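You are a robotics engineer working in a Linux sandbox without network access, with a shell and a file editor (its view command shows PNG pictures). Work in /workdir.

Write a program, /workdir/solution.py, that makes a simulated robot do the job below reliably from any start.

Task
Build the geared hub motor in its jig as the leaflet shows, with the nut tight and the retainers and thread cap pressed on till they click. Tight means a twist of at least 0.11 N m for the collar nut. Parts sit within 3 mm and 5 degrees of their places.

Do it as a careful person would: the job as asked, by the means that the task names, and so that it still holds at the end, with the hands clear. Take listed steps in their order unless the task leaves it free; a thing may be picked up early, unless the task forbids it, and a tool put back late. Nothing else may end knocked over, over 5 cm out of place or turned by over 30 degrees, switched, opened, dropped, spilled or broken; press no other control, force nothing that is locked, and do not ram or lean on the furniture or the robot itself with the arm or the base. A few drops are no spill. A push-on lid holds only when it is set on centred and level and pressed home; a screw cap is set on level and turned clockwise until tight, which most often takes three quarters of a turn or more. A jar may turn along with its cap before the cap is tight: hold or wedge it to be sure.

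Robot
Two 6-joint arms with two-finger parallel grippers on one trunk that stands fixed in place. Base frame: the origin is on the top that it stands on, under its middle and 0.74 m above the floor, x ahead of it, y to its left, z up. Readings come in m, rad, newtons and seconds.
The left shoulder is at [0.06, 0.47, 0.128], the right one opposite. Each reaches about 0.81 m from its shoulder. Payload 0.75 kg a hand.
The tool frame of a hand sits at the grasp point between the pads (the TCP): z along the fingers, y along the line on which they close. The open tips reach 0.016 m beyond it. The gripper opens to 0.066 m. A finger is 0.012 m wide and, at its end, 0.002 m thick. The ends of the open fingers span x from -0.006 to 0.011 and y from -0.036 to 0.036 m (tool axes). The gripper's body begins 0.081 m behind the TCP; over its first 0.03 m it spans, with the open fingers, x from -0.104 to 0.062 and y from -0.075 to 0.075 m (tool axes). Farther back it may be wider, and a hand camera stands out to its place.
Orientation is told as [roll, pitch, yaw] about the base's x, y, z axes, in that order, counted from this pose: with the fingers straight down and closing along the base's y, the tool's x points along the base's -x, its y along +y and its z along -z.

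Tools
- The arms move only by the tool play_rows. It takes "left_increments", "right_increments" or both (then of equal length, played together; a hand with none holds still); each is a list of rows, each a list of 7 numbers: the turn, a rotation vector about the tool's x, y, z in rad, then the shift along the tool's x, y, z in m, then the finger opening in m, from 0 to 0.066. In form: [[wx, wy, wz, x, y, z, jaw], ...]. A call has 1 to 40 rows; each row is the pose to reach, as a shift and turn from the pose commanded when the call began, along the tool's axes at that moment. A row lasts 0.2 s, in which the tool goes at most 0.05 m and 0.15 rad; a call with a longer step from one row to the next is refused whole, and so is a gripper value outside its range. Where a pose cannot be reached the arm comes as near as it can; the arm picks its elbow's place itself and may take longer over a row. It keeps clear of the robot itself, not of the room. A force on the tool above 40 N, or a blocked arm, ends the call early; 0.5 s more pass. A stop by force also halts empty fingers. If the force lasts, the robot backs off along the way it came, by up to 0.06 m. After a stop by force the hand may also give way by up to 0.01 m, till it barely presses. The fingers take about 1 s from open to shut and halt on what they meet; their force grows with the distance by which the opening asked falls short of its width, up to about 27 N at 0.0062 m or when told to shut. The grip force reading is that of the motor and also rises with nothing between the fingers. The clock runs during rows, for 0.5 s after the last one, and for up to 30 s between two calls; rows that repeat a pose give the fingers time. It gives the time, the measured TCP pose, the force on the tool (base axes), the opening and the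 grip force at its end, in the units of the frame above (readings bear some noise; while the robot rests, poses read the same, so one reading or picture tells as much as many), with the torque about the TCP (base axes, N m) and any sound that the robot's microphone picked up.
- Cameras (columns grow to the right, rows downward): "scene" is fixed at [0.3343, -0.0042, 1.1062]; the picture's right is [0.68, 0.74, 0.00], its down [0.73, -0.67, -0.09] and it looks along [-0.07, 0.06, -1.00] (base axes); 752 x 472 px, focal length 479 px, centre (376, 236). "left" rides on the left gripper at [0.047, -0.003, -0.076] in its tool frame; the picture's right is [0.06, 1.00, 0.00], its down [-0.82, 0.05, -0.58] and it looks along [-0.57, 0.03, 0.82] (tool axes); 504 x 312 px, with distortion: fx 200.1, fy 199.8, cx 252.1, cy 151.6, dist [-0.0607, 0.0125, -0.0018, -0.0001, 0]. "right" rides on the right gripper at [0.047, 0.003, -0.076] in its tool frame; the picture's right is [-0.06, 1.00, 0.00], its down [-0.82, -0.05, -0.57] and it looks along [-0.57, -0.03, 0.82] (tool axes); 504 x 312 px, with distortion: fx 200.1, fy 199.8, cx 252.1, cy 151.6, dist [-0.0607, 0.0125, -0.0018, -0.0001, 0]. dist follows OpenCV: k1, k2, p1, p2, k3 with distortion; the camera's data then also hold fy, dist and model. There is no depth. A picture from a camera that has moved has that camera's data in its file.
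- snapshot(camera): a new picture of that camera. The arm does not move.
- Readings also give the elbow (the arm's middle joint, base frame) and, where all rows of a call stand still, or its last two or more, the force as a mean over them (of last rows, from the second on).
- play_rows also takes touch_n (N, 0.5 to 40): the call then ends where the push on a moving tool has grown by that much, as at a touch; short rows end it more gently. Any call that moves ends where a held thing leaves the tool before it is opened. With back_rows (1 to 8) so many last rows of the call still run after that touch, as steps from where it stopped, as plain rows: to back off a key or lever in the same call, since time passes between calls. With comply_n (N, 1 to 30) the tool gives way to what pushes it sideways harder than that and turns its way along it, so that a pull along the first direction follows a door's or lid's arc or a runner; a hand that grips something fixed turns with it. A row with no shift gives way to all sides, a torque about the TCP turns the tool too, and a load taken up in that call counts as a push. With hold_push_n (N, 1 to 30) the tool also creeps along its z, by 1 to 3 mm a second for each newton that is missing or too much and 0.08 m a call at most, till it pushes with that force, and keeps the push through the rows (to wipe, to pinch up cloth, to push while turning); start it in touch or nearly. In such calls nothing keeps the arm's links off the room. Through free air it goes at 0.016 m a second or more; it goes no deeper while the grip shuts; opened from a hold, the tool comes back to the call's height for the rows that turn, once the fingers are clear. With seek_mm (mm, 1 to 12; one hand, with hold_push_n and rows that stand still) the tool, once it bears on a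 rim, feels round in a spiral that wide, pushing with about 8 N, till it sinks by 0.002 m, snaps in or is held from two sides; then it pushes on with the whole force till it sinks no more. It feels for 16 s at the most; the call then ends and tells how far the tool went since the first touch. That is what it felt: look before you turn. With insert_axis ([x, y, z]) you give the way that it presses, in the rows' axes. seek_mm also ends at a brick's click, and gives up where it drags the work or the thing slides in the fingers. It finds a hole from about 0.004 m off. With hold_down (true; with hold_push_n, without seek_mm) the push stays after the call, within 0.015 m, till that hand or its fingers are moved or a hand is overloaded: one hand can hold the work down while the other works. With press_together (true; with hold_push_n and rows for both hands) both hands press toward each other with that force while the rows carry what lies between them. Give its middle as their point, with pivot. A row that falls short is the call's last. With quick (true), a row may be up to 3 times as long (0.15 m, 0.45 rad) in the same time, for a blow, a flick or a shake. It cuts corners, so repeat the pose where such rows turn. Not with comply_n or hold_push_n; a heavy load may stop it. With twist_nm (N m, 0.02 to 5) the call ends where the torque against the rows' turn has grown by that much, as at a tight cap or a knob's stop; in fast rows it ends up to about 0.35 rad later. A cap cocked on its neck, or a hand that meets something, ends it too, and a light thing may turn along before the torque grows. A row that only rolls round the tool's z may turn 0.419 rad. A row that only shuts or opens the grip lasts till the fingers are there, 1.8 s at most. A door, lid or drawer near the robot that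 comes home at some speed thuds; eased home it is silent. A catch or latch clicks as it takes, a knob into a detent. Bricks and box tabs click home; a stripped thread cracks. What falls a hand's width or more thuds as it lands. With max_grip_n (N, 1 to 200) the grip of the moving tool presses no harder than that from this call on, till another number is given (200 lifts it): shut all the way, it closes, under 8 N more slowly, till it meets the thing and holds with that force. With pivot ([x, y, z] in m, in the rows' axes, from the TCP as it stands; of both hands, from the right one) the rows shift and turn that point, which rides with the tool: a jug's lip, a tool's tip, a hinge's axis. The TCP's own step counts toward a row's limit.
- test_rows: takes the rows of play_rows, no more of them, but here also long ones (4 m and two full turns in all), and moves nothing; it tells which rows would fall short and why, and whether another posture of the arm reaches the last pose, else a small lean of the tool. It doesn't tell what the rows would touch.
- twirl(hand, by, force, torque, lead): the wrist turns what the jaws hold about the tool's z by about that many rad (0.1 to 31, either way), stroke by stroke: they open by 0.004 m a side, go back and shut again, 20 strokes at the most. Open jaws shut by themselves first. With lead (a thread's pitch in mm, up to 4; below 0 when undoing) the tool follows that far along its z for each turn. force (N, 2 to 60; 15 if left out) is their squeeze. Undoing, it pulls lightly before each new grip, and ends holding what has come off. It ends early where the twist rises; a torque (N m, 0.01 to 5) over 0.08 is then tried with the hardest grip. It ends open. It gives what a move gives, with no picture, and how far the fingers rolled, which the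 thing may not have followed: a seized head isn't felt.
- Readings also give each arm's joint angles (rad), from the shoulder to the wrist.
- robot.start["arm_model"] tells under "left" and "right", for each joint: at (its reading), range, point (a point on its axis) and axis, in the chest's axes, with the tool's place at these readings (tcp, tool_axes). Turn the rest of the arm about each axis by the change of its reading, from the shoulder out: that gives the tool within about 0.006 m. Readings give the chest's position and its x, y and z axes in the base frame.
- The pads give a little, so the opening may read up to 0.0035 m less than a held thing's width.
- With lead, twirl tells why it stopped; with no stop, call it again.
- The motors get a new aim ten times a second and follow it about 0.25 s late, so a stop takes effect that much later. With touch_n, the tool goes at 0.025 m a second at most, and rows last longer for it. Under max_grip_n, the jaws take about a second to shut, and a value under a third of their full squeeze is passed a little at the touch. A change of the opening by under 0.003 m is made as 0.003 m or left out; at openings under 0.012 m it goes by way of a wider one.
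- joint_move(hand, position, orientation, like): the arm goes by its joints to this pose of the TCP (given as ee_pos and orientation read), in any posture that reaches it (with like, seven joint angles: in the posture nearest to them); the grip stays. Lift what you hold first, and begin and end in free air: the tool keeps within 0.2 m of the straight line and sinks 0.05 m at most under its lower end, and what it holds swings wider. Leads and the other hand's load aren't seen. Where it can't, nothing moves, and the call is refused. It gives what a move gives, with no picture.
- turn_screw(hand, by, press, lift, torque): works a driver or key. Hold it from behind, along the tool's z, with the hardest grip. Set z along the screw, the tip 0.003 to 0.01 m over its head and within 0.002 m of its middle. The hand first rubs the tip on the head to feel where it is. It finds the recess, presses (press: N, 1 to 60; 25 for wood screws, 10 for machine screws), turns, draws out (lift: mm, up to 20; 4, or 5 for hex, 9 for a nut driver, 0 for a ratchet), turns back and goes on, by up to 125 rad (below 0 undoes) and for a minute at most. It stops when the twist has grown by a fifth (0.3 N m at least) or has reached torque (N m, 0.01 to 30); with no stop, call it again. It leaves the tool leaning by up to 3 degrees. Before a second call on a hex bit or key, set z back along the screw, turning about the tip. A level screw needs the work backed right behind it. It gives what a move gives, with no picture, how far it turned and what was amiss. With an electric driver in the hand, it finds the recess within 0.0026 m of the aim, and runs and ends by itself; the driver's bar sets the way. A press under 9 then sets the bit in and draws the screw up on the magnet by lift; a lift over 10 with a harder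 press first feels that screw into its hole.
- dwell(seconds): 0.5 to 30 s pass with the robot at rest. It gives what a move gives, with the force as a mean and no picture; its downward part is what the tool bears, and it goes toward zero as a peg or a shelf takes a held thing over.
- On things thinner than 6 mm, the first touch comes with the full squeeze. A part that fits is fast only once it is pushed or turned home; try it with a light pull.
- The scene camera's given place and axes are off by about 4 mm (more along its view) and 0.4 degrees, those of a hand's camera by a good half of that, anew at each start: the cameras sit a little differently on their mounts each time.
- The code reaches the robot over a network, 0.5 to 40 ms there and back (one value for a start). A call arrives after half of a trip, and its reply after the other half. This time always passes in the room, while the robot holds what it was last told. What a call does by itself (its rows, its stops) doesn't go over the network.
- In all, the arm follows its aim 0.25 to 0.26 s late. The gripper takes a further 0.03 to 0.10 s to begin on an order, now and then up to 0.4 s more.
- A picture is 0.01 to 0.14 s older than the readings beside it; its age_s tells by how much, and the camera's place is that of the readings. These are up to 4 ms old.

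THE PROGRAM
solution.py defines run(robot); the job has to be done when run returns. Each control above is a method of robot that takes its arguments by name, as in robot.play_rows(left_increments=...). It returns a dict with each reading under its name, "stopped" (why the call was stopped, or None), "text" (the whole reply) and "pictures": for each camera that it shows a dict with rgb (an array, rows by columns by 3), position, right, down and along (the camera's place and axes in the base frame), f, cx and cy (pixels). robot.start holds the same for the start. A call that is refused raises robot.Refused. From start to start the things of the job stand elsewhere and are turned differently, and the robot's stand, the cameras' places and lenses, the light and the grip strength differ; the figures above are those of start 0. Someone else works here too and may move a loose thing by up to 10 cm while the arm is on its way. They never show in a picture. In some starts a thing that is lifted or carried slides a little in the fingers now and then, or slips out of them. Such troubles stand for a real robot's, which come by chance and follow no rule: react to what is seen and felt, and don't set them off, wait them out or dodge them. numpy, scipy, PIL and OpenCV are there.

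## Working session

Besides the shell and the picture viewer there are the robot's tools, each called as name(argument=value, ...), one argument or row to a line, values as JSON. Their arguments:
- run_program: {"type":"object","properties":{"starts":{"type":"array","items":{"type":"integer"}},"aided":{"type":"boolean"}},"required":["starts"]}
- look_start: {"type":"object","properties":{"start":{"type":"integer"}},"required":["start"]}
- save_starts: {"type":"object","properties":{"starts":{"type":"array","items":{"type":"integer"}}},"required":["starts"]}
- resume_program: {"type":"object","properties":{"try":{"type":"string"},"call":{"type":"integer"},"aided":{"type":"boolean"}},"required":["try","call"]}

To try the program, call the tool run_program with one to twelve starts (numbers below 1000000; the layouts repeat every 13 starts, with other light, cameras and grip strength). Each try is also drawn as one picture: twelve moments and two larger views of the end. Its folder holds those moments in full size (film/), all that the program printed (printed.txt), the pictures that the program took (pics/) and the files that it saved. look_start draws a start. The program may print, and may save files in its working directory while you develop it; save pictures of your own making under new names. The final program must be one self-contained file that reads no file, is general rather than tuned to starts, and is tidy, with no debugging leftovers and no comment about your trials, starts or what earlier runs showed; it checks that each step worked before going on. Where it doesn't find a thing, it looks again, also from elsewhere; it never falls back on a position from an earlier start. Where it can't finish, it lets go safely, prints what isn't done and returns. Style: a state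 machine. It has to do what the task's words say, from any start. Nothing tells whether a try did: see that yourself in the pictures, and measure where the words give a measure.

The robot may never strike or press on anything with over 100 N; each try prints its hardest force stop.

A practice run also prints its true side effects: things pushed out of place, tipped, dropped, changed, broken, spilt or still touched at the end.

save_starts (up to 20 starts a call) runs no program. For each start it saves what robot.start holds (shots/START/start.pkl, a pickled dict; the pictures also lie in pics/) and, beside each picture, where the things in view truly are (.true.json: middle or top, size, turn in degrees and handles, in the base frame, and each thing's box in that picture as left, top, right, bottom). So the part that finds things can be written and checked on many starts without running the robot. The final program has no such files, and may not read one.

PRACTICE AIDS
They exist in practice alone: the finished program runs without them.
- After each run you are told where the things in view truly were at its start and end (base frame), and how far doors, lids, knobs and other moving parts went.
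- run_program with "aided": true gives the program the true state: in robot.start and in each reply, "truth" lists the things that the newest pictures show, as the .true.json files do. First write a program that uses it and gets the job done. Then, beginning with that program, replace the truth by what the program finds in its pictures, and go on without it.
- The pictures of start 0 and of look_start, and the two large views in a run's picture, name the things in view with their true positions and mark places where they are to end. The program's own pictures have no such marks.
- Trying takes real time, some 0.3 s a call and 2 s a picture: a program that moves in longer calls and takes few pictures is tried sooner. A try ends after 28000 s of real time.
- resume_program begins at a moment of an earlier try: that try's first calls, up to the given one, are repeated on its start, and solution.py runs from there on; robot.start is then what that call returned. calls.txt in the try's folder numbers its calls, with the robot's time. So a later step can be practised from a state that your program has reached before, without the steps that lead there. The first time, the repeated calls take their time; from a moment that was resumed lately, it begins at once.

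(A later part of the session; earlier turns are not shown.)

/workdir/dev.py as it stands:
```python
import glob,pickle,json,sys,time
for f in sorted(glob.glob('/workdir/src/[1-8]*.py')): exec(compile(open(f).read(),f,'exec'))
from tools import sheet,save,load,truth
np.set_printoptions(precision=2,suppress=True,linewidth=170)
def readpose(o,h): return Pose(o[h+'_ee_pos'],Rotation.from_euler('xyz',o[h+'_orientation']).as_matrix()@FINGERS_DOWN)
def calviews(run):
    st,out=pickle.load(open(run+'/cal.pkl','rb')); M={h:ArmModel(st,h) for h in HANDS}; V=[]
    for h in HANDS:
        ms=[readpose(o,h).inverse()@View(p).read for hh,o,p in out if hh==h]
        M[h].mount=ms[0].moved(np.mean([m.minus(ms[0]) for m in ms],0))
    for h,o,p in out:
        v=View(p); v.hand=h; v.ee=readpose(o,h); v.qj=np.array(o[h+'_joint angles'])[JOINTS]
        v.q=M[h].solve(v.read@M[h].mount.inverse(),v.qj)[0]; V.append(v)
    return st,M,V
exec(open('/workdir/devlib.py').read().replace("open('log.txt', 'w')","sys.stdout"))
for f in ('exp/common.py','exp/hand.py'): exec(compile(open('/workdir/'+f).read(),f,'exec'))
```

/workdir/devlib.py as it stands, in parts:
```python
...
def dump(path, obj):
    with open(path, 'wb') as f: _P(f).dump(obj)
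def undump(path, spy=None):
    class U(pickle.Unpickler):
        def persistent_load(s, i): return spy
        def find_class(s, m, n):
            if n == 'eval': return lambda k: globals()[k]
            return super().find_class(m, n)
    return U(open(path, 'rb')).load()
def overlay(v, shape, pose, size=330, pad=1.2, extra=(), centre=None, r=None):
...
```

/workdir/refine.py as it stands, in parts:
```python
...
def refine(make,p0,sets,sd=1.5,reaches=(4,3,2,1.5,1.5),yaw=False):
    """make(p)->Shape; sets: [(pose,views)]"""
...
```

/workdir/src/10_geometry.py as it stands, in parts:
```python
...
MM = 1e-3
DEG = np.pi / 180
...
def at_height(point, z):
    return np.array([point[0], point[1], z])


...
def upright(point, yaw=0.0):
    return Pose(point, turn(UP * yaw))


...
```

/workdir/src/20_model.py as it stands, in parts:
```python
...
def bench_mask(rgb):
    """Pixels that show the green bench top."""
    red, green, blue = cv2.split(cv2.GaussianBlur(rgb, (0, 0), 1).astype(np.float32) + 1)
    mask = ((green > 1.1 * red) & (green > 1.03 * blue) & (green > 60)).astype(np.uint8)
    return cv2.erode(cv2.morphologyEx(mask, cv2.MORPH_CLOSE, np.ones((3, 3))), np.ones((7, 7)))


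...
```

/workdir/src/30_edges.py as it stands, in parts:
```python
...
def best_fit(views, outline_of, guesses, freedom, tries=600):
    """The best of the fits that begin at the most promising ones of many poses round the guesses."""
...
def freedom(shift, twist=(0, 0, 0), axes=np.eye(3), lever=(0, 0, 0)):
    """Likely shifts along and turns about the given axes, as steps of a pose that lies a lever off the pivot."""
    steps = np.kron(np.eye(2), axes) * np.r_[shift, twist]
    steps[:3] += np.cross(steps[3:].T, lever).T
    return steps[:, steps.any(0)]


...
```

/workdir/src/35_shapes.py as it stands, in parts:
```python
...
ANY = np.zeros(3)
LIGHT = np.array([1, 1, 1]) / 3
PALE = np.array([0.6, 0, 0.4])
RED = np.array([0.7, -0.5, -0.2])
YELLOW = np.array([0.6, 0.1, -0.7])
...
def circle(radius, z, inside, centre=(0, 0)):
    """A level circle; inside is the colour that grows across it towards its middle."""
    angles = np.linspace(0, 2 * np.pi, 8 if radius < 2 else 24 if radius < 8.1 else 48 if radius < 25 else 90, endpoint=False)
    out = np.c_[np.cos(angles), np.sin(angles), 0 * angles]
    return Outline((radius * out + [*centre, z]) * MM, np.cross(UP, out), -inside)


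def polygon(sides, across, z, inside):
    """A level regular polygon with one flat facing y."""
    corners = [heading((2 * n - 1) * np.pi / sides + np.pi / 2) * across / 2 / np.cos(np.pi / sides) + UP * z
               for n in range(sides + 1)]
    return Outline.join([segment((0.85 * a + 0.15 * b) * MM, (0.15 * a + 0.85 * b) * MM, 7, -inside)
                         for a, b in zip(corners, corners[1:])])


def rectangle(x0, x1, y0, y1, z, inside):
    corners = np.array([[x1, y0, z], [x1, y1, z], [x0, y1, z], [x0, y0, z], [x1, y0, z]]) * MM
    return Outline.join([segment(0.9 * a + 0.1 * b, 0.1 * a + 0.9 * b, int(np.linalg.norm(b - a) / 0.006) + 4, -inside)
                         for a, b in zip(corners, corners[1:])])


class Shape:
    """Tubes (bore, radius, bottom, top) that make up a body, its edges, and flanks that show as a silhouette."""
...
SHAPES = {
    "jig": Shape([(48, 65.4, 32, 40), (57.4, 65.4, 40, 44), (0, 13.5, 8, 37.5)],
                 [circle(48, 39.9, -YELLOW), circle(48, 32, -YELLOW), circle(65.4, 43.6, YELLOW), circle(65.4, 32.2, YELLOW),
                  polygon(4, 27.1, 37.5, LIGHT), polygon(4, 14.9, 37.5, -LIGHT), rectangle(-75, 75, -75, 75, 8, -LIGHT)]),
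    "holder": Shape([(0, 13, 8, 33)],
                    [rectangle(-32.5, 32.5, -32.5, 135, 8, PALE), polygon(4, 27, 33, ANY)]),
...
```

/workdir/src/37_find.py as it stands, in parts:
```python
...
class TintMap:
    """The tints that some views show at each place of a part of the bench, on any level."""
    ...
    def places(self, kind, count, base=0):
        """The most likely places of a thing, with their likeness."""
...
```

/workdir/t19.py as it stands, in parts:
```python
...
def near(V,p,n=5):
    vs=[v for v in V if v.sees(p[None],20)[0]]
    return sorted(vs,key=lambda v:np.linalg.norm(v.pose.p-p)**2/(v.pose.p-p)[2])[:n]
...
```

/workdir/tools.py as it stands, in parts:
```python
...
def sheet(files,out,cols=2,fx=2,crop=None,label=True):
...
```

View /workdir/v/a.png

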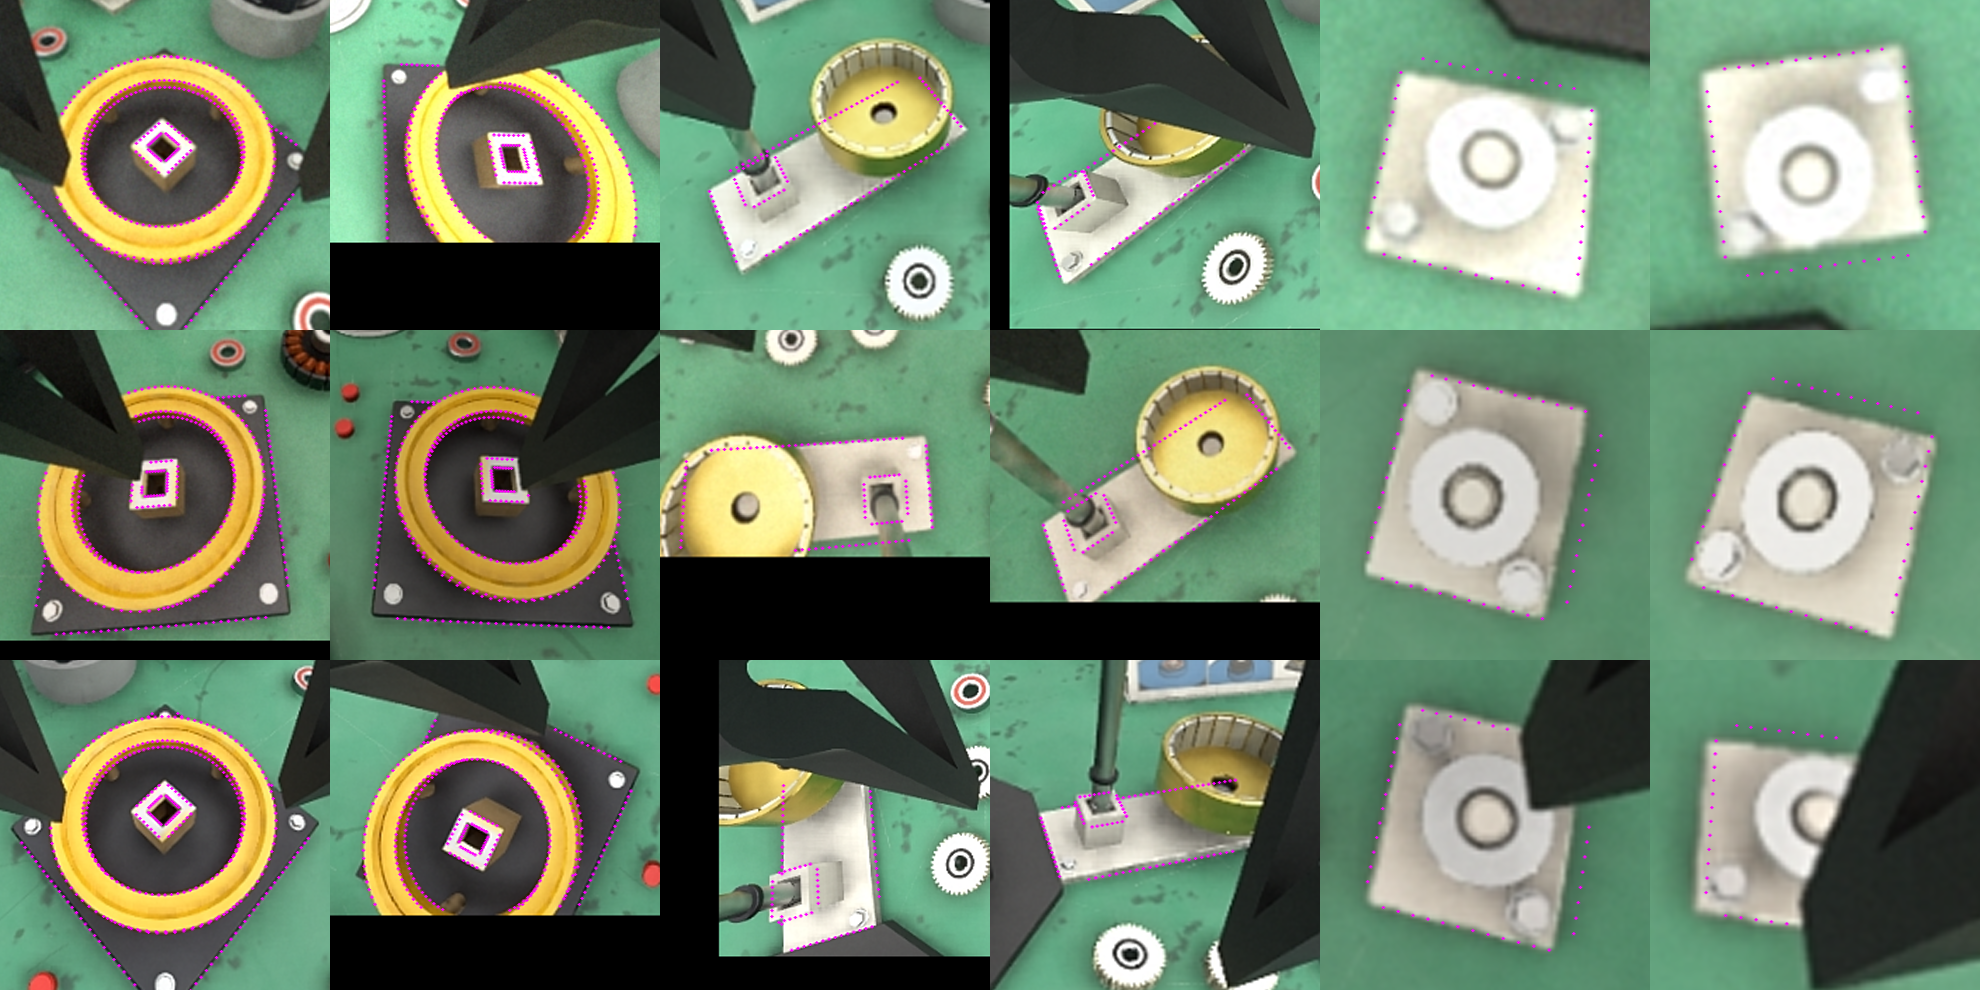

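```bash
cd /workdir; cat > t25.py <<'E'
from t19 import *
from refine import refine
KN=undump('v/known.pkl'); sets={}
for s in (0,3,4,7,9,11):
    arms,B,V,H,T,scene=undump(f'v/s{s}.pkl')
    for v in V: v.bench_colour=np.median(v.rgb[bench_mask(v.rgb)>0],0)
    M=TintMap(V); K={k:g for k,g,u,d in KN[s][1]}
    K['jig']=upright(M.places('jig',1)[0][0]); K['holder']=upright(at_height(K['axle'].p,0)); K['stand']=upright(at_height(K['washer'].p,0))
    for k in ('nut','cap'): K[k]=upright(M.places(k,1)[0][0])
    for k,g in K.items():
        vs=near(V,g.p,6)
        if k in('jig','nut','cap','carrier','shell'):
            per={'nut':60,'carrier':120,'shell':20}.get(k,0)
            g=best_fit(vs,SHAPES[k].outline,[upright(g.p,a*DEG) for a in (range(0,per,20) if per else [0])],freedom([2*MM,2*MM,0],[0,0,(7 if per else 1)*DEG])).pose
        sets.setdefault(k,[]).append((g,vs))
dump('v/sets.pkl',sets)
E
python t25.py; cat > t26.py <<'E'
from t19 import *
from refine import refine
sets=undump('v/sets.pkl')
def go(k,make,p0,**kw):
    p,poses,sup=refine(make,p0,sets[k],**kw); print(k,p,'sup %.2f'%sup); return p,poses
T=lambda k: SHAPES[k].tubes*1000
go('jig',lambda p:Shape(T('jig'),[circle(65.4,43.6,YELLOW),rectangle(-p[0],p[0],-p[0],p[0],p[1],-LIGHT),polygon(4,p[2],p[3],LIGHT),polygon(4,p[4],p[3],-LIGHT),circle(p[5],p[6],-YELLOW)]),[75,8,27,37.5,15,48,40],yaw=True)
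p,P=go('holder',lambda p:Shape([(0,12,8,30)],[rectangle(-p[0],p[0],-p[1],135,p[2],PALE),polygon(4,p[3],p[4],ANY),polygon(4,p[5],p[4],-LIGHT)]),[31,33,8,27,32,16],yaw=True); print([(a.p-b[0].p)*1000 for a,b in zip(P,sets['holder'])])
p,P=go('stand',lambda p:Shape(T('stand'),[rectangle(-p[0],p[0],-p[1],p[1],p[2],PALE),circle(7,17.9,-LIGHT)]),[22,24,8],yaw=True); print([(a.p-b[0].p)*1000 for a,b in zip(P,sets['stand'])])
go('retainer',lambda p:Shape(T('retainer'),[circle(p[0],p[1],RED),circle(p[2],p[3],RED)]),[6.9,8.5,6.9,.4],sd=.7)
go('cap',lambda p:Shape(T('cap'),[circle(p[0],p[1],YELLOW),circle(p[2],p[3],YELLOW)]),[8.9,13.4,8.9,.4],sd=.7)
go('gear',lambda p:Shape(T('gear'),[circle(p[0],p[1],LIGHT),circle(p[2],p[1],-LIGHT),circle(p[3],p[4],-LIGHT),circle(p[5],p[6],PALE)]),[7.2,12,9.4,4.3,11.7,16.6,12],sd=.7)
go('stator',lambda p:Shape(T('stator'),[circle(p[0],p[1],LIGHT),circle(p[2],p[3],-LIGHT),circle(p[4],p[5],-LIGHT),circle(p[6],p[7],-LIGHT)]),[12.3,38,6.5,37.8,37.4,20,37.4,2],sd=2)
go('bell',lambda p:Shape(T('bell'),[circle(p[0],p[1],YELLOW),circle(p[2],p[3],-YELLOW),circle(p[4],p[5],YELLOW),circle(p[6],p[7],YELLOW)]),[44.8,50.6,8.8,26.5,38.7,26.5,44.8,22.3],sd=1.5)
go('spacer',lambda p:Shape(T('spacer'),[circle(p[0],p[1],YELLOW),circle(p[2],p[3],-YELLOW)]),[9.8,13.8,6.5,13.6],sd=.7)
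go('nut',lambda p:Shape(T('nut'),[polygon(6,p[0],p[1],PALE),polygon(6,p[2],p[3],-PALE),circle(p[4],p[5],PALE)]),[20.6,13.5,10.8,13.5,12,2.5],sd=.7,yaw=True)
ims=[]
for k in ('stator','bell','carrier','nut','shell','spacer'):
    for n in (0,4,5):
        g,vs=sets[k][n]; ims.append(overlay(vs[n%3],SHAPES[k],g,300,1.1))
sheet(ims,'v/a.png',6,1)
E
python t26.py
```

```text
jig [75.5   6.98 27.78 38.31 14.71 47.43 32.98] sup 0.78
holder [30.42 35.11  6.72 25.08 34.34 15.51] sup 0.56
[array([-0.16,  0.13,  0.  ]), array([-0.32,  0.14,  0.  ]), array([-0.6 ,  0.17,  0.  ]), array([-0.09,  0.11,  0.  ]), array([-0.59,  0.17,  0.  ]), array([-0.63,  0.17,  0.  ])]
stand [22.06 24.96  3.93] sup 0.93
[array([0.09, 0.02, 0.  ]), array([ 0.2 , -0.06,  0.  ]), array([0.01, 0.06, 0.  ]), array([ 0.16, -0.03,  0.  ]), array([-0.  , -0.04,  0.  ]), array([ 0.03, -0.01,  0.  ])]
retainer [7.04 6.47 6.43 1.03] sup 0.87
cap [ 9.33 10.23  8.53  0.86] sup 0.76
gear [ 7.02 12.08  9.46  4.46 10.3  18.53 12.02] sup 0.91
stator [12.45 35.62  5.87 37.29 34.6  22.19 37.4   2.  ] sup 0.72
bell [45.14 49.17  8.07 25.69 38.7  27.79 44.58 24.75] sup 0.67
spacer [10.31 13.23  5.52 13.01] sup 0.86
nut [20.16 11.44 10.34 13.01 12.42  0.74] sup 0.89
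```

View /workdir/v/a.png

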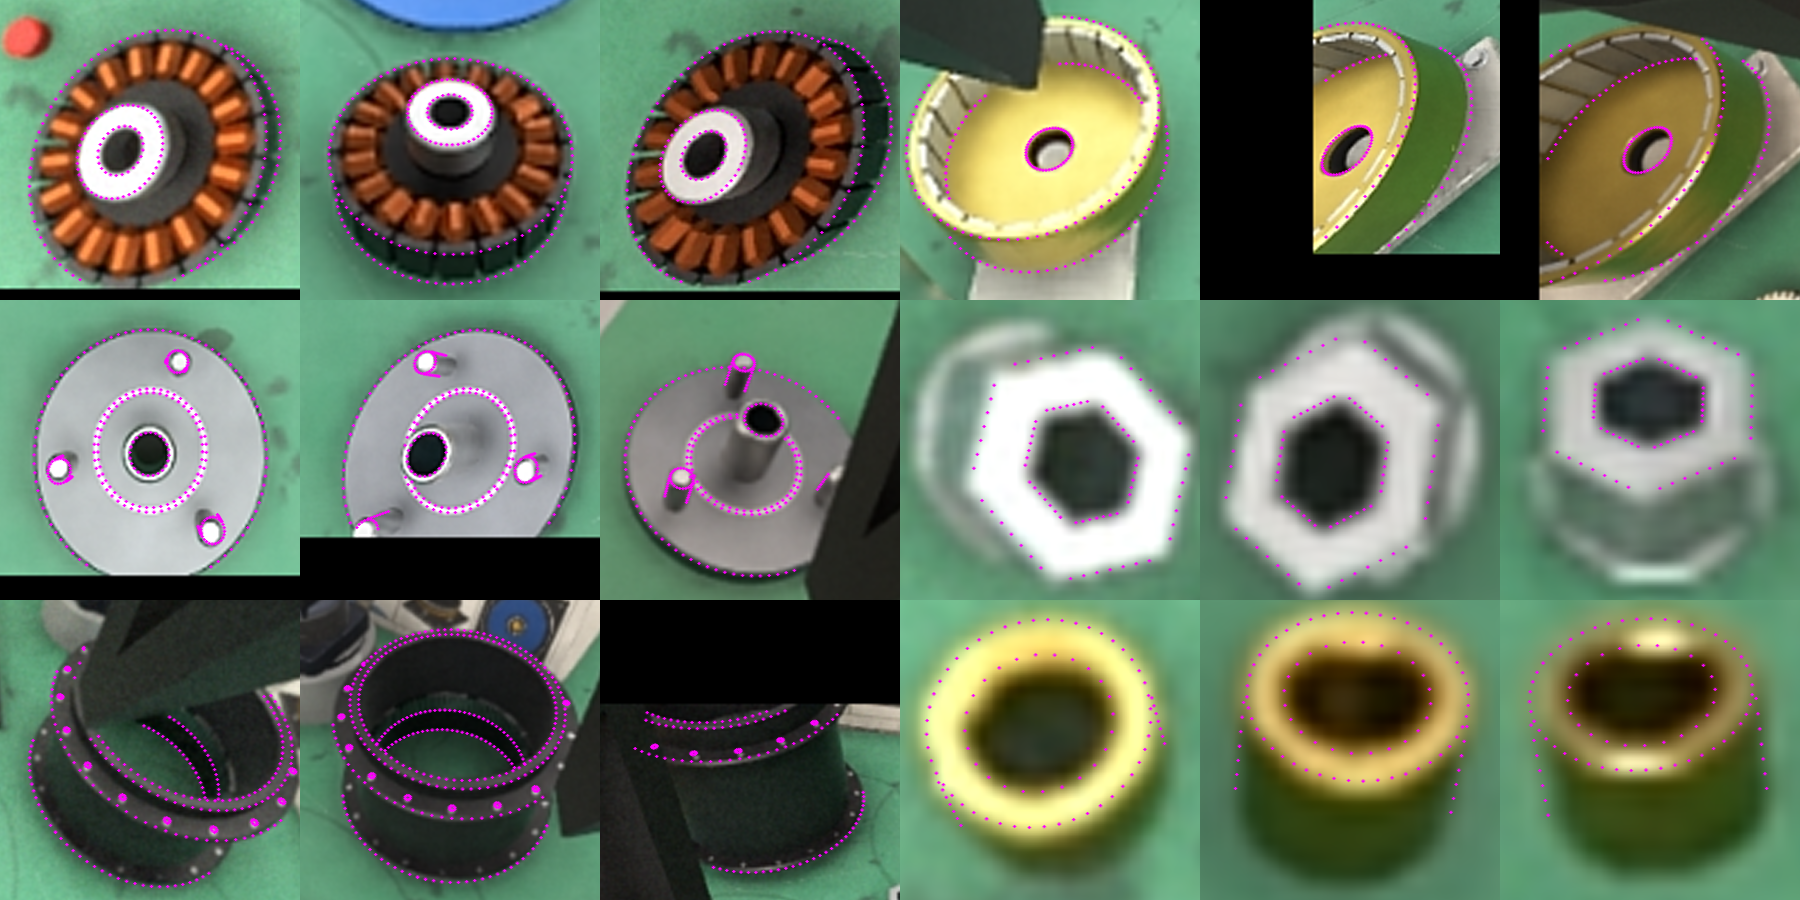

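```bash
cd /workdir; grep -v "look\|SAYS" runs/030_start0/log.txt | sed -n '/TRIAL/,$p' | grep -v "axle top\|    12\|    3 " | cut -c1-110 | head -64; grep -v "look\|SAYS\|  at " runs/032_start0/log.txt | cut -c1-120 | head -48
```

```text
TRIAL 0 0
  in hand [-0.08 -0.03 -0.16] [-0.03 -0.55 -0.01] support 0.82 123 width 30.8
    settled [-0.15 -0.14  3.01] tilt [-0.   -0.12] F [ 3.36 -5.21  0.9 ] w 30.8
    -1 [ 0.23 -0.32 -1.7 ] tilt [-0.   -0.12] F [ 3.32 -5.43  1.  ] w 30.8
    -5 [ 0.1  -0.16 -2.05] tilt [-0.18  0.28] F [ 3.61 -5.35  4.2 ] w 30.8
    -12 [ 0.16 -1.37 -6.12] tilt [-0.37  0.67] F [-0.69 -0.91 14.7 ] w 30.8
  in hand [0.22 0.05 0.03] [-0.14  0.93  0.02] support 0.77 123 width 30.8
    seen [-0.03 -1.26 -6.16] tilt [0.56 0.53] F [-0.69 -0.91 14.7 ] w 30.8
TRIAL 1 0
  in hand [0.01 0.01 0.02] [0.03 0.13 0.  ] support 0.79 123 width 30.6
    settled [ 1.32 -0.18  4.14] tilt [-0.04  0.02] F [-0.81 -0.84  1.1 ] w 30.6
    -1 [ 0.89 -0.13 -1.05] tilt [ 0.08 -0.03] F [ 2.51 -5.12  1.3 ] w 30.6
    -5 [ 0.35 -0.28 -2.21] tilt [-0.16  0.36] F [ 1.7  -4.41  4.5 ] w 30.6
    -12 [ 0.16 -1.   -6.39] tilt [-0.35  0.92] F [ 0.18 -0.68 14.7 ] w 30.8
  in hand [ 0.01  0.05 -0.02] [-0.21  0.08  0.02] support 0.80 123 width 30.8
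    seen [ 0.17 -0.95 -6.37] tilt [-0.28  0.71] F [ 0.18 -0.68 14.7 ] w 30.8
TRIAL -1 0
  in hand [ 0.04 -0.02 -0.06] [ 0.03 -0.06 -0.01] support 0.84 123 width 30.8
    settled [-1.36 -0.01  4.37] tilt [-0.05  0.17] F [ 1.31 -4.51  0.9 ] w 30.8
    -1 [-0.53 -0.63 -0.73] tilt [-0.04  0.06] F [ 0.15 -0.17  0.7 ] w 30.8
    -5 [-0.61 -0.21 -2.08] tilt [-0.21  0.34] F [ 1.8 -4.8  4.8] w 30.8
    -12 [-0.32 -1.09 -5.96] tilt [-0.46  0.85] F [ 0.67  0.59 11.5 ] w 30.8
  in hand [-0.02  0.01 -0.16] [-0.26  0.51 -0.  ] support 0.81 123 width 30.8
    seen [-0.3  -1.06 -5.82] tilt [0.04 0.59] F [ 0.67  0.59 11.5 ] w 30.8
TRIAL 0 1.5
  in hand [ 0.03  0.02 -0.06] [-0.11 -0.06  0.01] support 0.82 123 width 30.8
    settled [0.01 1.22 2.09] tilt [-0.06 -0.27] F [ 0.91 -0.69  0.4 ] w 30.8
    -1 [-0.26  1.39  0.64] tilt [-0.2   0.36] F [ 2.21 -5.93  2.7 ] w 30.8
    -5 [-0.67  0.39 -1.71] tilt [-0.32  0.64] F [ 0.83 -1.95 10.  ] w 30.8
    -12 [ 0.07 -0.52 -3.78] tilt [-0.61  0.92] F [-0.86  0.49 11.1 ] w 30.8
  in hand [ 0.65 -0.05  1.46] [-0.09  0.84 -0.04] support 0.83 124 width 30.8
    seen [-0.52 -0.59 -5.27] tilt [0.23 0.83] F [-0.86  0.49 11.1 ] w 30.8
TRIAL 0 -1.5
  in hand [ 0.76 -0.08  0.87] [ 0.34  1.57 -0.05] support 0.69 126 width 30.8
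    settled [ 0.43 -0.86  3.14] tilt [-0.2  -0.18] F [-1.33  1.09 -2.3 ] w 30.8
    -1 [-1.01 -0.8  -0.12] tilt [0.09 0.01] F [ 0.84 -3.5   6.6 ] w 30.8
    -5 [-0.98 -1.36 -2.18] tilt [-0.15  0.11] F [-0.27  0.24  7.2 ] w 30.8
    -12 [-0.94 -2.04 -4.21] tilt [-0.16  0.69] F [-0.57  0.98 14.7 ] w 30.8
  in hand [-0.18 -0.02  0.31] [-0.    0.17 -0.01] support 0.75 126 width 30.8
    seen [-0.72 -2.05 -4.5 ] tilt [0.01 0.68] F [-0.57  0.98 14.7 ] w 30.8
TRIAL 2 0
  in hand [ 0.77 -0.06  0.98] [ 0.14  0.91 -0.05] support 0.71 126 width 30.8
    settled [ 1.64 -0.05  3.92] tilt [0.2 0. ] F [-0.88  1.73 -0.7 ] w 30.8
    -1 [ 2.29 -0.04  4.02] tilt [-0.27  0.39] F [ 2.64 -4.06  5.3 ] w 30.8
    -5 [ 4.12  0.03 -2.52] tilt [-0.44  0.5 ] F [ 1.12 -1.87  8.4 ] w 30.8
    -12 [ 4.69 -0.62 -5.9 ] tilt [-0.75  1.  ] F [ 2.39 -1.95 14.6 ] w 30.8
  in hand [-0.03 -0.01 -0.1 ] [ 0.01  1.31 -0.01] support 0.03 127 width 30.8
    seen [ 4.71 -0.62 -5.8 ] tilt [0.56 1.  ] F [ 2.39 -1.95 14.6 ] w 30.8
TRIAL -2 0
  in hand [-0.17 -0.01 -0.39] [-0.04  3.35 -0.01] support 0.02 126 width 30.8
    settled [-0.58  1.44  2.17] tilt [-0.12 -0.44] F [-0.53  3.9  -1.1 ] w 30.8
    -1 [-0.08  0.11  1.5 ] tilt [-0.31  0.23] F [ 4.39 -4.    4.4 ] w 30.8
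    -5 [ 1.26 -0.72 -5.79] tilt [-0.3  -0.04] F [ 1.37 -0.46 12.5 ] w 30.8
    -12 [ 0.99 -0.06 -5.39] tilt [-0.8   0.72] F [ 3.26 -3.27  9.1 ] w 30.8
  in hand [ 2.58  0.08 -2.23] [ 0.63 30.2  -0.23] support 0.66 122 width 30.8
    seen [-1.94  0.05 -3.66] tilt [28.13  1.38] F [ 3.26 -3.27  9.1 ] w 30.8
TRIAL 0 0
  in hand [0.06 0.   0.12] [ 0.08  0.65 -0.05] support 0.70 122 width 30.8
    settled [0.47 0.01 2.91] tilt [-0.43 -0.04] F [-0.82 -0.43 -1.1 ] w 30.8
    -1 [ 0.77 -0.54 -0.34] tilt [-0.07  0.21] F [ 1.08 -5.2   0.  ] w 30.8
    -5 [ 0.69 -1.4  -1.71] tilt [-0.49  0.19] F [-1.41  1.38  5.  ] w 30.8
    -12 [ 2.07 -2.52 -2.59] tilt [-1.02  0.48] F [-3.27  1.4  15.4 ] w 30.8
  in hand [-0.23  0.05 -0.22] [-0.38  0.55  0.32] support 0.87 122 width 30.8
    seen [ 2.1  -2.47 -2.27] tilt [-0.48 -0.02] F [-3.27  1.4  15.4 ] w 30.8
axle [168.79  39.22 198.  ] [168.85  38.51 198.  ] 0.6181727527941346
plan seal left lean 0 side 1 take 315 put 285 merits 1.06 2.49 0.2 s
  fit [-2.31 -0.42  0.    0.    0.    0.  ] support 0.74 98
  width 34.4 force 8.0
  fit [0.39 0.14 0.   0.   0.   0.  ] support 0.39 78
  hold [ 3.47  0.72 16.34]
  in hand [-0.34 -0.11  0.74] [ 0.28 -0.21  0.04] support 0.50 75 width 34.2
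  in hand [-0.27 -0.01  0.49] [ 0.24 -0.33 -0.01] support 0.56 76 width 34.2
    12 [-0.19 -0.82 11.09] tilt [0.38 0.14] F [-0.63 -0.04  0.8 ] w 34.2
    3 [ 0.76 -0.06 -0.04] tilt [0.39 0.02] F [ 6.47 -0.59  2.  ] w 34.2
    settled [0.13 0.34 2.64] tilt [ 0.1  -0.04] F [ 1.    0.25 -1.4 ] w 34.2
    -2 [ 0.04 -0.89 -2.92] tilt [-0.18 -0.16] F [ 7.31 -0.92  2.  ] w 34.2
    -6 [ 0.59 -1.1  -3.87] tilt [-0.52 -0.18] F [ 3.   -0.39 10.6 ] w 34.4
    -10 [ 1.04 -0.88 -4.81] tilt [-0.81 -0.18] F [ 0.32  0.02 12.4 ] w 35.3
  in hand [-0.05  0.22 -0.76] [-0.5  -1.48 -0.12] support 0.67 80 width 35.3
  lies at [168.21  38.25 194.51] tilt [-1.31  0.27] support 0.74 99
   shove f 4 z 204.9 xy [-0.03  0.18] deg [-0.23 -0.03 -0.19] F [ 0.7 -5.1  1.9] None
   shove f 8 z 205.0 xy [-0.03  1.23] deg [-0.03 -0.09 -0.07] F [ 0.7 -4.2  5.1] None
   shove f 12 z 204.9 xy [-0.14  1.76] deg [ 0.08 -0.06 -0.07] F [ 1.2 -2.8  6.5] None
   shove f 16 z 204.8 xy [-0.04  1.76] deg [ 0.08 -0.06 -0.07] F [ 1.5 -4.3 16.3] None
   shove f 20 z 201.0 xy [0.05 1.8 ] deg [ 0.88  0.06 -0.07] F [-0.2  0.  14.4] None
   shove f 17 z 197.6 xy [0.2  0.74] deg [ 0.55 -0.03 -0.06] F [ 0.3 -0.6 16.5] None
   shove f 17 z 192.1 xy [0.32 0.34] deg [ 0.08 -0.06 -0.04] F [ 1.2 -1.5 17.2] None
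   shove f 17 z 186.7 xy [0.02 0.24] deg [-0.07  0.02 -0.02] F [ 0.9 -3.1 17.2] None
   shove f 17 z 182.0 xy [-0.06  0.17] deg [-0.07  0.02 -0.  ] F [ 0.5 -1.7 17.8] None
   shove f 17 z 171.0 xy [ 0.16 -0.17] deg [0.67 0.35 0.59] F [-0.3  3.  18.7] None
   shove f 12 z 161.8 xy [ 0.69 -0.4 ] deg [0.32 0.13 0.33] F [-0.2  0.  18. ] None
   shove f 9 z 160.1 xy [ 0.45 -0.8 ] deg [-0.12  0.    0.12] F [-0.2  3.3 19.3] None
   shove f 9 z 159.8 xy [ 0.52 -0.87] deg [-0.41 -0.21  0.07] F [ 0.   0.8 19.6] None
   shove f 13 z 158.7 xy [ 0.6  -0.78] deg [-0.45 -0.09 -0.16] F [ 0.2  2.  19.1] None
  lies at [168.48  38.68 149.18] tilt [-1.35  3.5 ] support 0.60 89
checkpoint seal call 594
axle [168.85  38.51 198.  ] [168.55  38.83 198.  ] 0.5209734307395087
plan spacer left lean 0 side 1 take 300 put 285 merits 1.42 2.49 0.2 s
  fit [-0.49 -0.87  0.    0.    0.    0.  ] support 0.87 86
  width 18.7 force 27.2
  fit [0.47 0.62 0.   0.   0.   0.  ] support 0.53 51
  hold [ 4.17 -0.03 17.15]
  in hand [-0.42 -0.02 -0.33] [ 0.02 -2.23  0.  ] support 0.76 52 width 18.7
  in hand [0.14 0.04 0.13] [ 0.06  0.7  -0.01] support 0.87 52 width 18.7
    12 [-0.62 -0.04  9.92] tilt [ 0.51 -0.01] F [6.02 0.04 1.3 ] w 18.7
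    3 [0.71 0.11 0.94] tilt [ 0.1  -0.01] F [ 5.8 -0.   2. ] w 18.7
    settled [-1.01 -0.4   4.2 ] tilt [0.39 0.22] F [-1.25  0.75 -1.1 ] w 18.7
    -2 [ 0.35  0.03 -2.07] tilt [ 0.11 -0.13] F [ 6.18 -0.1   1.6 ] w 18.7
    -6 [ 0.16 -0.18 -6.54] tilt [-0.29 -0.14] F [ 6.11 -0.39  1.6 ] w 18.7
    -10 [ -0.18  -0.43 -11.92] tilt [-0.12 -0.02] F [1.32 0.68 1.9 ] w 18.7
    -16 [ -0.11   0.07 -17.72] tilt [-0.01 -0.02] F [ 0.75 -0.3   2.7 ] w 18.7
    -24 [  0.27  -0.   -22.03] tilt [-0.06 -0.02] F [2.87 0.27 1.2 ] w 18.7
```

```bash
cd /workdir; grep -v "look\|SAYS" runs/038_start0/log.txt | cut -c1-125 | (head -12; echo ...; tail -32); grep -v "look\|SAYS" runs/039_start0/log.txt | cut -c1-125 | tail -18
```

```text
    back [ 1.79 -1.13  4.09] F [-1.6  4.3 -2.5] T -0.04 w 34.0 j7 108 lead 42.0
    shut [ 1.92 -1.12  4.19] F [-0.5  3.1 -0.1] T 0.0 w 20.2 j7 108 lead 41.4
    turn [ 2.02 -1.71  3.78] F [0.3 1.3 0.4] T 0.04 w 20.2 j7 -11 lead 27.6
    turn [ 0.46 -1.89  3.29] F [-1.   4.3  0.7] T 0.01 w 20.2 j7 -131 lead 33.3
0.6666666666666666
  nut at [165.41  40.18 183.02] 18.916522073327407 0.2711396192116712
    back [ 0.61 -1.35  5.18] F [-0.1  0.8 -0.5] T -0.03 w 34.0 j7 108 lead 37.3
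    shut [ 1.33 -0.96  5.38] F [-1.1  0.4 -0.3] T -0.01 w 20.2 j7 108 lead 39.4
    turn [ 1.72 -1.24  5.09] F [-0.9  2.2 -2.9] T 0.05 w 20.0 j7 -11 lead 26.9
    turn [ 2.08 -1.5   4.49] F [-0.9  0.1 -0.8] T 0.04 w 20.0 j7 -132 lead 32.6
1.3333333333333333
  nut at [166.63  39.5  181.65] 50.081496260227894 0.3060306145400597
...
    6 [-0.39  2.35  3.74] tilt [-0.   -0.47] F [1.15 0.42 2.2 ] w 16.7
    settled [-0.16 -0.1   2.83] tilt [-0.07 -0.07] F [4.93 0.23 2.1 ] w 16.7
    -2 [-0.1   0.26 -2.96] tilt [-0.02  0.05] F [ 6.92 -1.23  3.6 ] w 16.7
    -4 [-0.24  0.08 -6.36] tilt [ 0.1  -0.18] F [ 6.6  -0.11  2.9 ] w 16.7
    -6 [-0.28  0.42 -3.03] tilt [-0.54  0.15] F [ 6.64 -0.33  0.7 ] w 16.7
  in hand [-0.11 -0.04  0.42] [0.32 0.67 0.02] support 0.89 41 width 16.7
  lies at [168.39  39.99 191.7 ] tilt [-1.24  3.66] support 0.82 85
checkpoint cap_on call 878
  at ready miss [ 0.1  -0.75 -0.54] deg [-0.58 -0.14  0.08] call 886 F [ 0.3 -2.5  0.5]
   shove f 4 z 205.5 xy [0.35 0.95] deg [0.02 0.04 0.03] F [ 1.7 -6.8  3.4] None
   shove f 8 z 205.6 xy [-0.05  1.65] deg [0.02 0.04 0.03] F [ 1.5 -6.7  6.7] None
   shove f 12 z 205.5 xy [-0.16  1.88] deg [0.13 0.07 0.03] F [ 1.6 -4.4  7.4] None
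   shove f 16 z 205.5 xy [-0.26  1.98] deg [0.13 0.07 0.03] F [ 1.7 -3.8 11.2] None
   shove f 20 z 205.4 xy [-0.41  1.96] deg [ 0.07 -0.13  0.15] F [ 0.2 -2.1 12.8] None
   shove f 24 z 205.3 xy [-0.49  2.1 ] deg [ 0.19 -0.15 -0.13] F [ 1.4 -1.1 17.6] None
   shove f 28 z 204.3 xy [-0.59  2.04] deg [ 0.3  -0.11 -0.13] F [-0.3  1.7 19.1] snap
  at eased miss [-0.3   2.24 -6.32] deg [ 0.31 -0.12 -0.02] call 895 F [ 1.6 -3.9  2.8]
checkpoint cap call 899
```

```bash
cd /workdir; grep -v "look\|SAYS\|lead" runs/025_start0/log.txt | cut -c1-135 | sed -n '14,34p;100,122p'; grep -h "SAYS" runs/019_start0/log.txt runs/02[1-8]*/log.txt | cut -c1-250 | sort | uniq -c | sort -rn | head -8; grep -i "left the tool" -r runs/*/printed.txt runs/*/calls.txt | cut -c1-300 | head
```

```text
  at near miss [-0.14 -0.56 -2.28] deg [-0.02  0.14 -0.19] call 264 F [-0.5 -0.3  1.9]
  at near miss [-0.65  0.13  1.1 ] deg [0.03 0.38 0.28] call 267 F [-0.6 -0.4  0. ]
  at down 1 miss [ 0.39  0.45 -1.21] deg [-0.06  0.06  0.12] call 268 F [1.2 0.8 4.7]
  part z [162.54  10.    86.29] None 
  lies at [162.76  10.71  85.91] tilt [-0.27 -0.29] support 0.82 45
  at ready miss [ 0.95 -0.3   4.38] deg [-0.31  0.24 -0.13] call 279 F [-0.3 -1.5 -0.7]
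  at touch miss [0.05 0.99 0.11] deg [-0.07  0.03 -0.2 ] call 280 F [ 0.4 -0.3  3.2]
  at bear 2 miss [-0.22  0.89 -0.49] deg [-0.07 -0.17  0.27] call 281 F [-0.6 -0.7  9.5]
  at bear 5 miss [-0.14  0.03 -1.89] deg [ 0.02 -0.09 -0.13] call 282 F [0.2 1.6 9.4]
  at eased miss [-0.04 -0.01 -1.39] deg [-0.09 -0.06 -0.08] call 283 F [-0.5 -2.1  3.2]
  lies at [162.74  10.36  84.53] tilt [-0.64 -0.99] support 0.91 45
plan retainer right lean 20 side 1 take 75 put 330 merits 2.11 2.22 0.5 s
  fit [-0.47 -0.55  0.    0.    0.    0.  ] support 0.89 45
  at above miss [-0.05 -0.5  -0.33] deg [ 0.09 -0.13  0.27] call 290 F [-2.  -5.7  0.1]
  at above miss [-0.05 -0.5  -0.33] deg [ 0.09 -0.13  0.27] call 290 F [-2.  -5.7  0.1]
  at grasp miss [-0.18 -1.52 -1.14] deg [-0.07 -0.08 -0.16] call 291 F [0.2 0.3 1.7]
  at grasp miss [ 0.19 -0.1  -0.15] deg [-0.27  0.08 -0.14] call 292 F [-2.4 -6.4 -0.8]
  at shut miss [ 0.32  0.2  -0.04] deg [-0.29 -0.03 -0.18] call 293 F [-1.1 -2.4  0.8]
  width 13.0 force 27.2
  fit [0.53 0.5  0.   0.   0.   0.  ] support 0.78 19
  in hand [-0.01  0.03  0.05] [-0.01  0.51  0.  ] support 0.71 20 width 13.0
  at down 19 miss [-0.78  0.49  2.73] deg [0.23 0.05 0.07] call 382 F [-0.3  0.3 -2.1]
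  at down -4 miss [-0.99  1.06  4.45] deg [0.15 0.14 0.3 ] call 383 F [ 0.7 -2.7  4.4]
  part z [168.93  41.27  73.45] None 
  lies at [168.16  40.93  72.5 ] tilt [ 0.81 -0.28] support 0.59 139
checkpoint bell call 387
axle [169.93  40.2  197.99] [170.6   41.11 197.97] 0.732384598759747
plan stator left lean 0 side 1 take 315 put 285 merits 2.49 1.78 0.5 s
  fit [0.03 0.01 0.   0.   0.   0.  ] support 0.77 173
  at above miss [ 0.54  0.04 -0.2 ] deg [-0.17  0.05 -0.24] call 395 F [0.1 0.6 1.4]
  at above miss [ 0.54  0.04 -0.2 ] deg [-0.17  0.05 -0.24] call 395 F [0.1 0.6 1.4]
  at grasp miss [-0.18  0.89 -0.53] deg [0.26 0.28 0.38] call 396 F [-0.5 -0.1  3.4]
  at grasp miss [ 0.18  0.52 -0.45] deg [0.26 0.12 0.21] call 397 F [-0.6  1.9  3.8]
  at shut miss [ 0.31 -0.37 -0.6 ] deg [ 0.15 -0.17 -0.3 ] call 398 F [-0.6  0.4  1.4]
  width 25.6 force 26.6
  fit [-0.27 -0.16  0.    0.    0.    0.  ] support 0.48 137
  in hand [-0.36  0.06  0.09] [-0.25 -1.31 -0.02] support 0.69 133 width 25.6
  at hover miss [-1.09  1.5  -0.93] deg [ 0.19  0.02 -0.1 ] call 402 F [-2.5  5.7 -8. ]
  in hand [ 0.02 -0.02  0.06] [0.09 0.1  0.  ] support 0.67 133 width 25.6
  at near miss [ 0.64 -0.47 -3.53] deg [0.16 0.09 0.16] call 404 F [ 1.6 -6.4 -2. ]
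  at near miss [ 0.36  0.52 -1.39] deg [ 0.44 -0.06 -0.07] call 406 F [-0.3  0.5 -6.1]
  at down 91 miss [-0.35  0.27 -0.46] deg [ 0.13 -0.03 -0.1 ] call 407 F [ 1.3 -9.  -3.1]
  at down 71 miss [-0.34 -0.6  -0.7 ] deg [ 0.12  0.03 -0.04] call 408 F [ 2.5 -7.2 -3.9]
  at down 51 miss [-0.96 -0.78 -0.13] deg [ 0.08  0.14 -0.03] call 409 F [ 1.2 -7.8 -4.7]
      7   SAYS ['heard: snap'] ['stopped', 'text', 'heard', 'pictures']
      1   SAYS ['stops so far: 1, the hardest at 50 N', 'stopped in row 3 (right hand): the force on the tool passed its limit at 50 N (the readings are from after the stop); the commanded pose is now the measured one'] ['stopped', 'text', 'stops so far', 's
      1   SAYS ['stops so far: 1, the hardest at 47 N', 'stopped in row 3 (right hand): the force on the tool passed its limit at 47 N (the readings are from after the stop); the commanded pose is now the measured one'] ['stopped', 'text', 'stops so far', 's
      1   SAYS ['stops so far: 1, the hardest at 42 N', 'stopped in row 4 (left hand): the force on the tool passed its limit at 42 N (the readings are from after the stop); the commanded pose is now the measured one'] ['stopped', 'text', 'stops so far', 'st
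      1   SAYS ['stopped in row 7 (left hand): the held thing left the tool; the commanded pose is now the measured one'] ['stopped', 'text', 'stopped in row 7 (left hand)', 'pictures']
      1   SAYS ['heard: pop'] ['stopped', 'text', 'heard', 'pictures']
runs/025_start0/printed.txt:<run_path>.Setback: the left arm was stopped: stopped in row 7 (left hand): the held thing left the tool; the commanded pose is now the measured one
runs/036_start0/printed.txt:<run_path>.Setback: the left arm was stopped: stopped in row 7 (left hand): the held thing left the tool; the commanded pose is now the measured one
```

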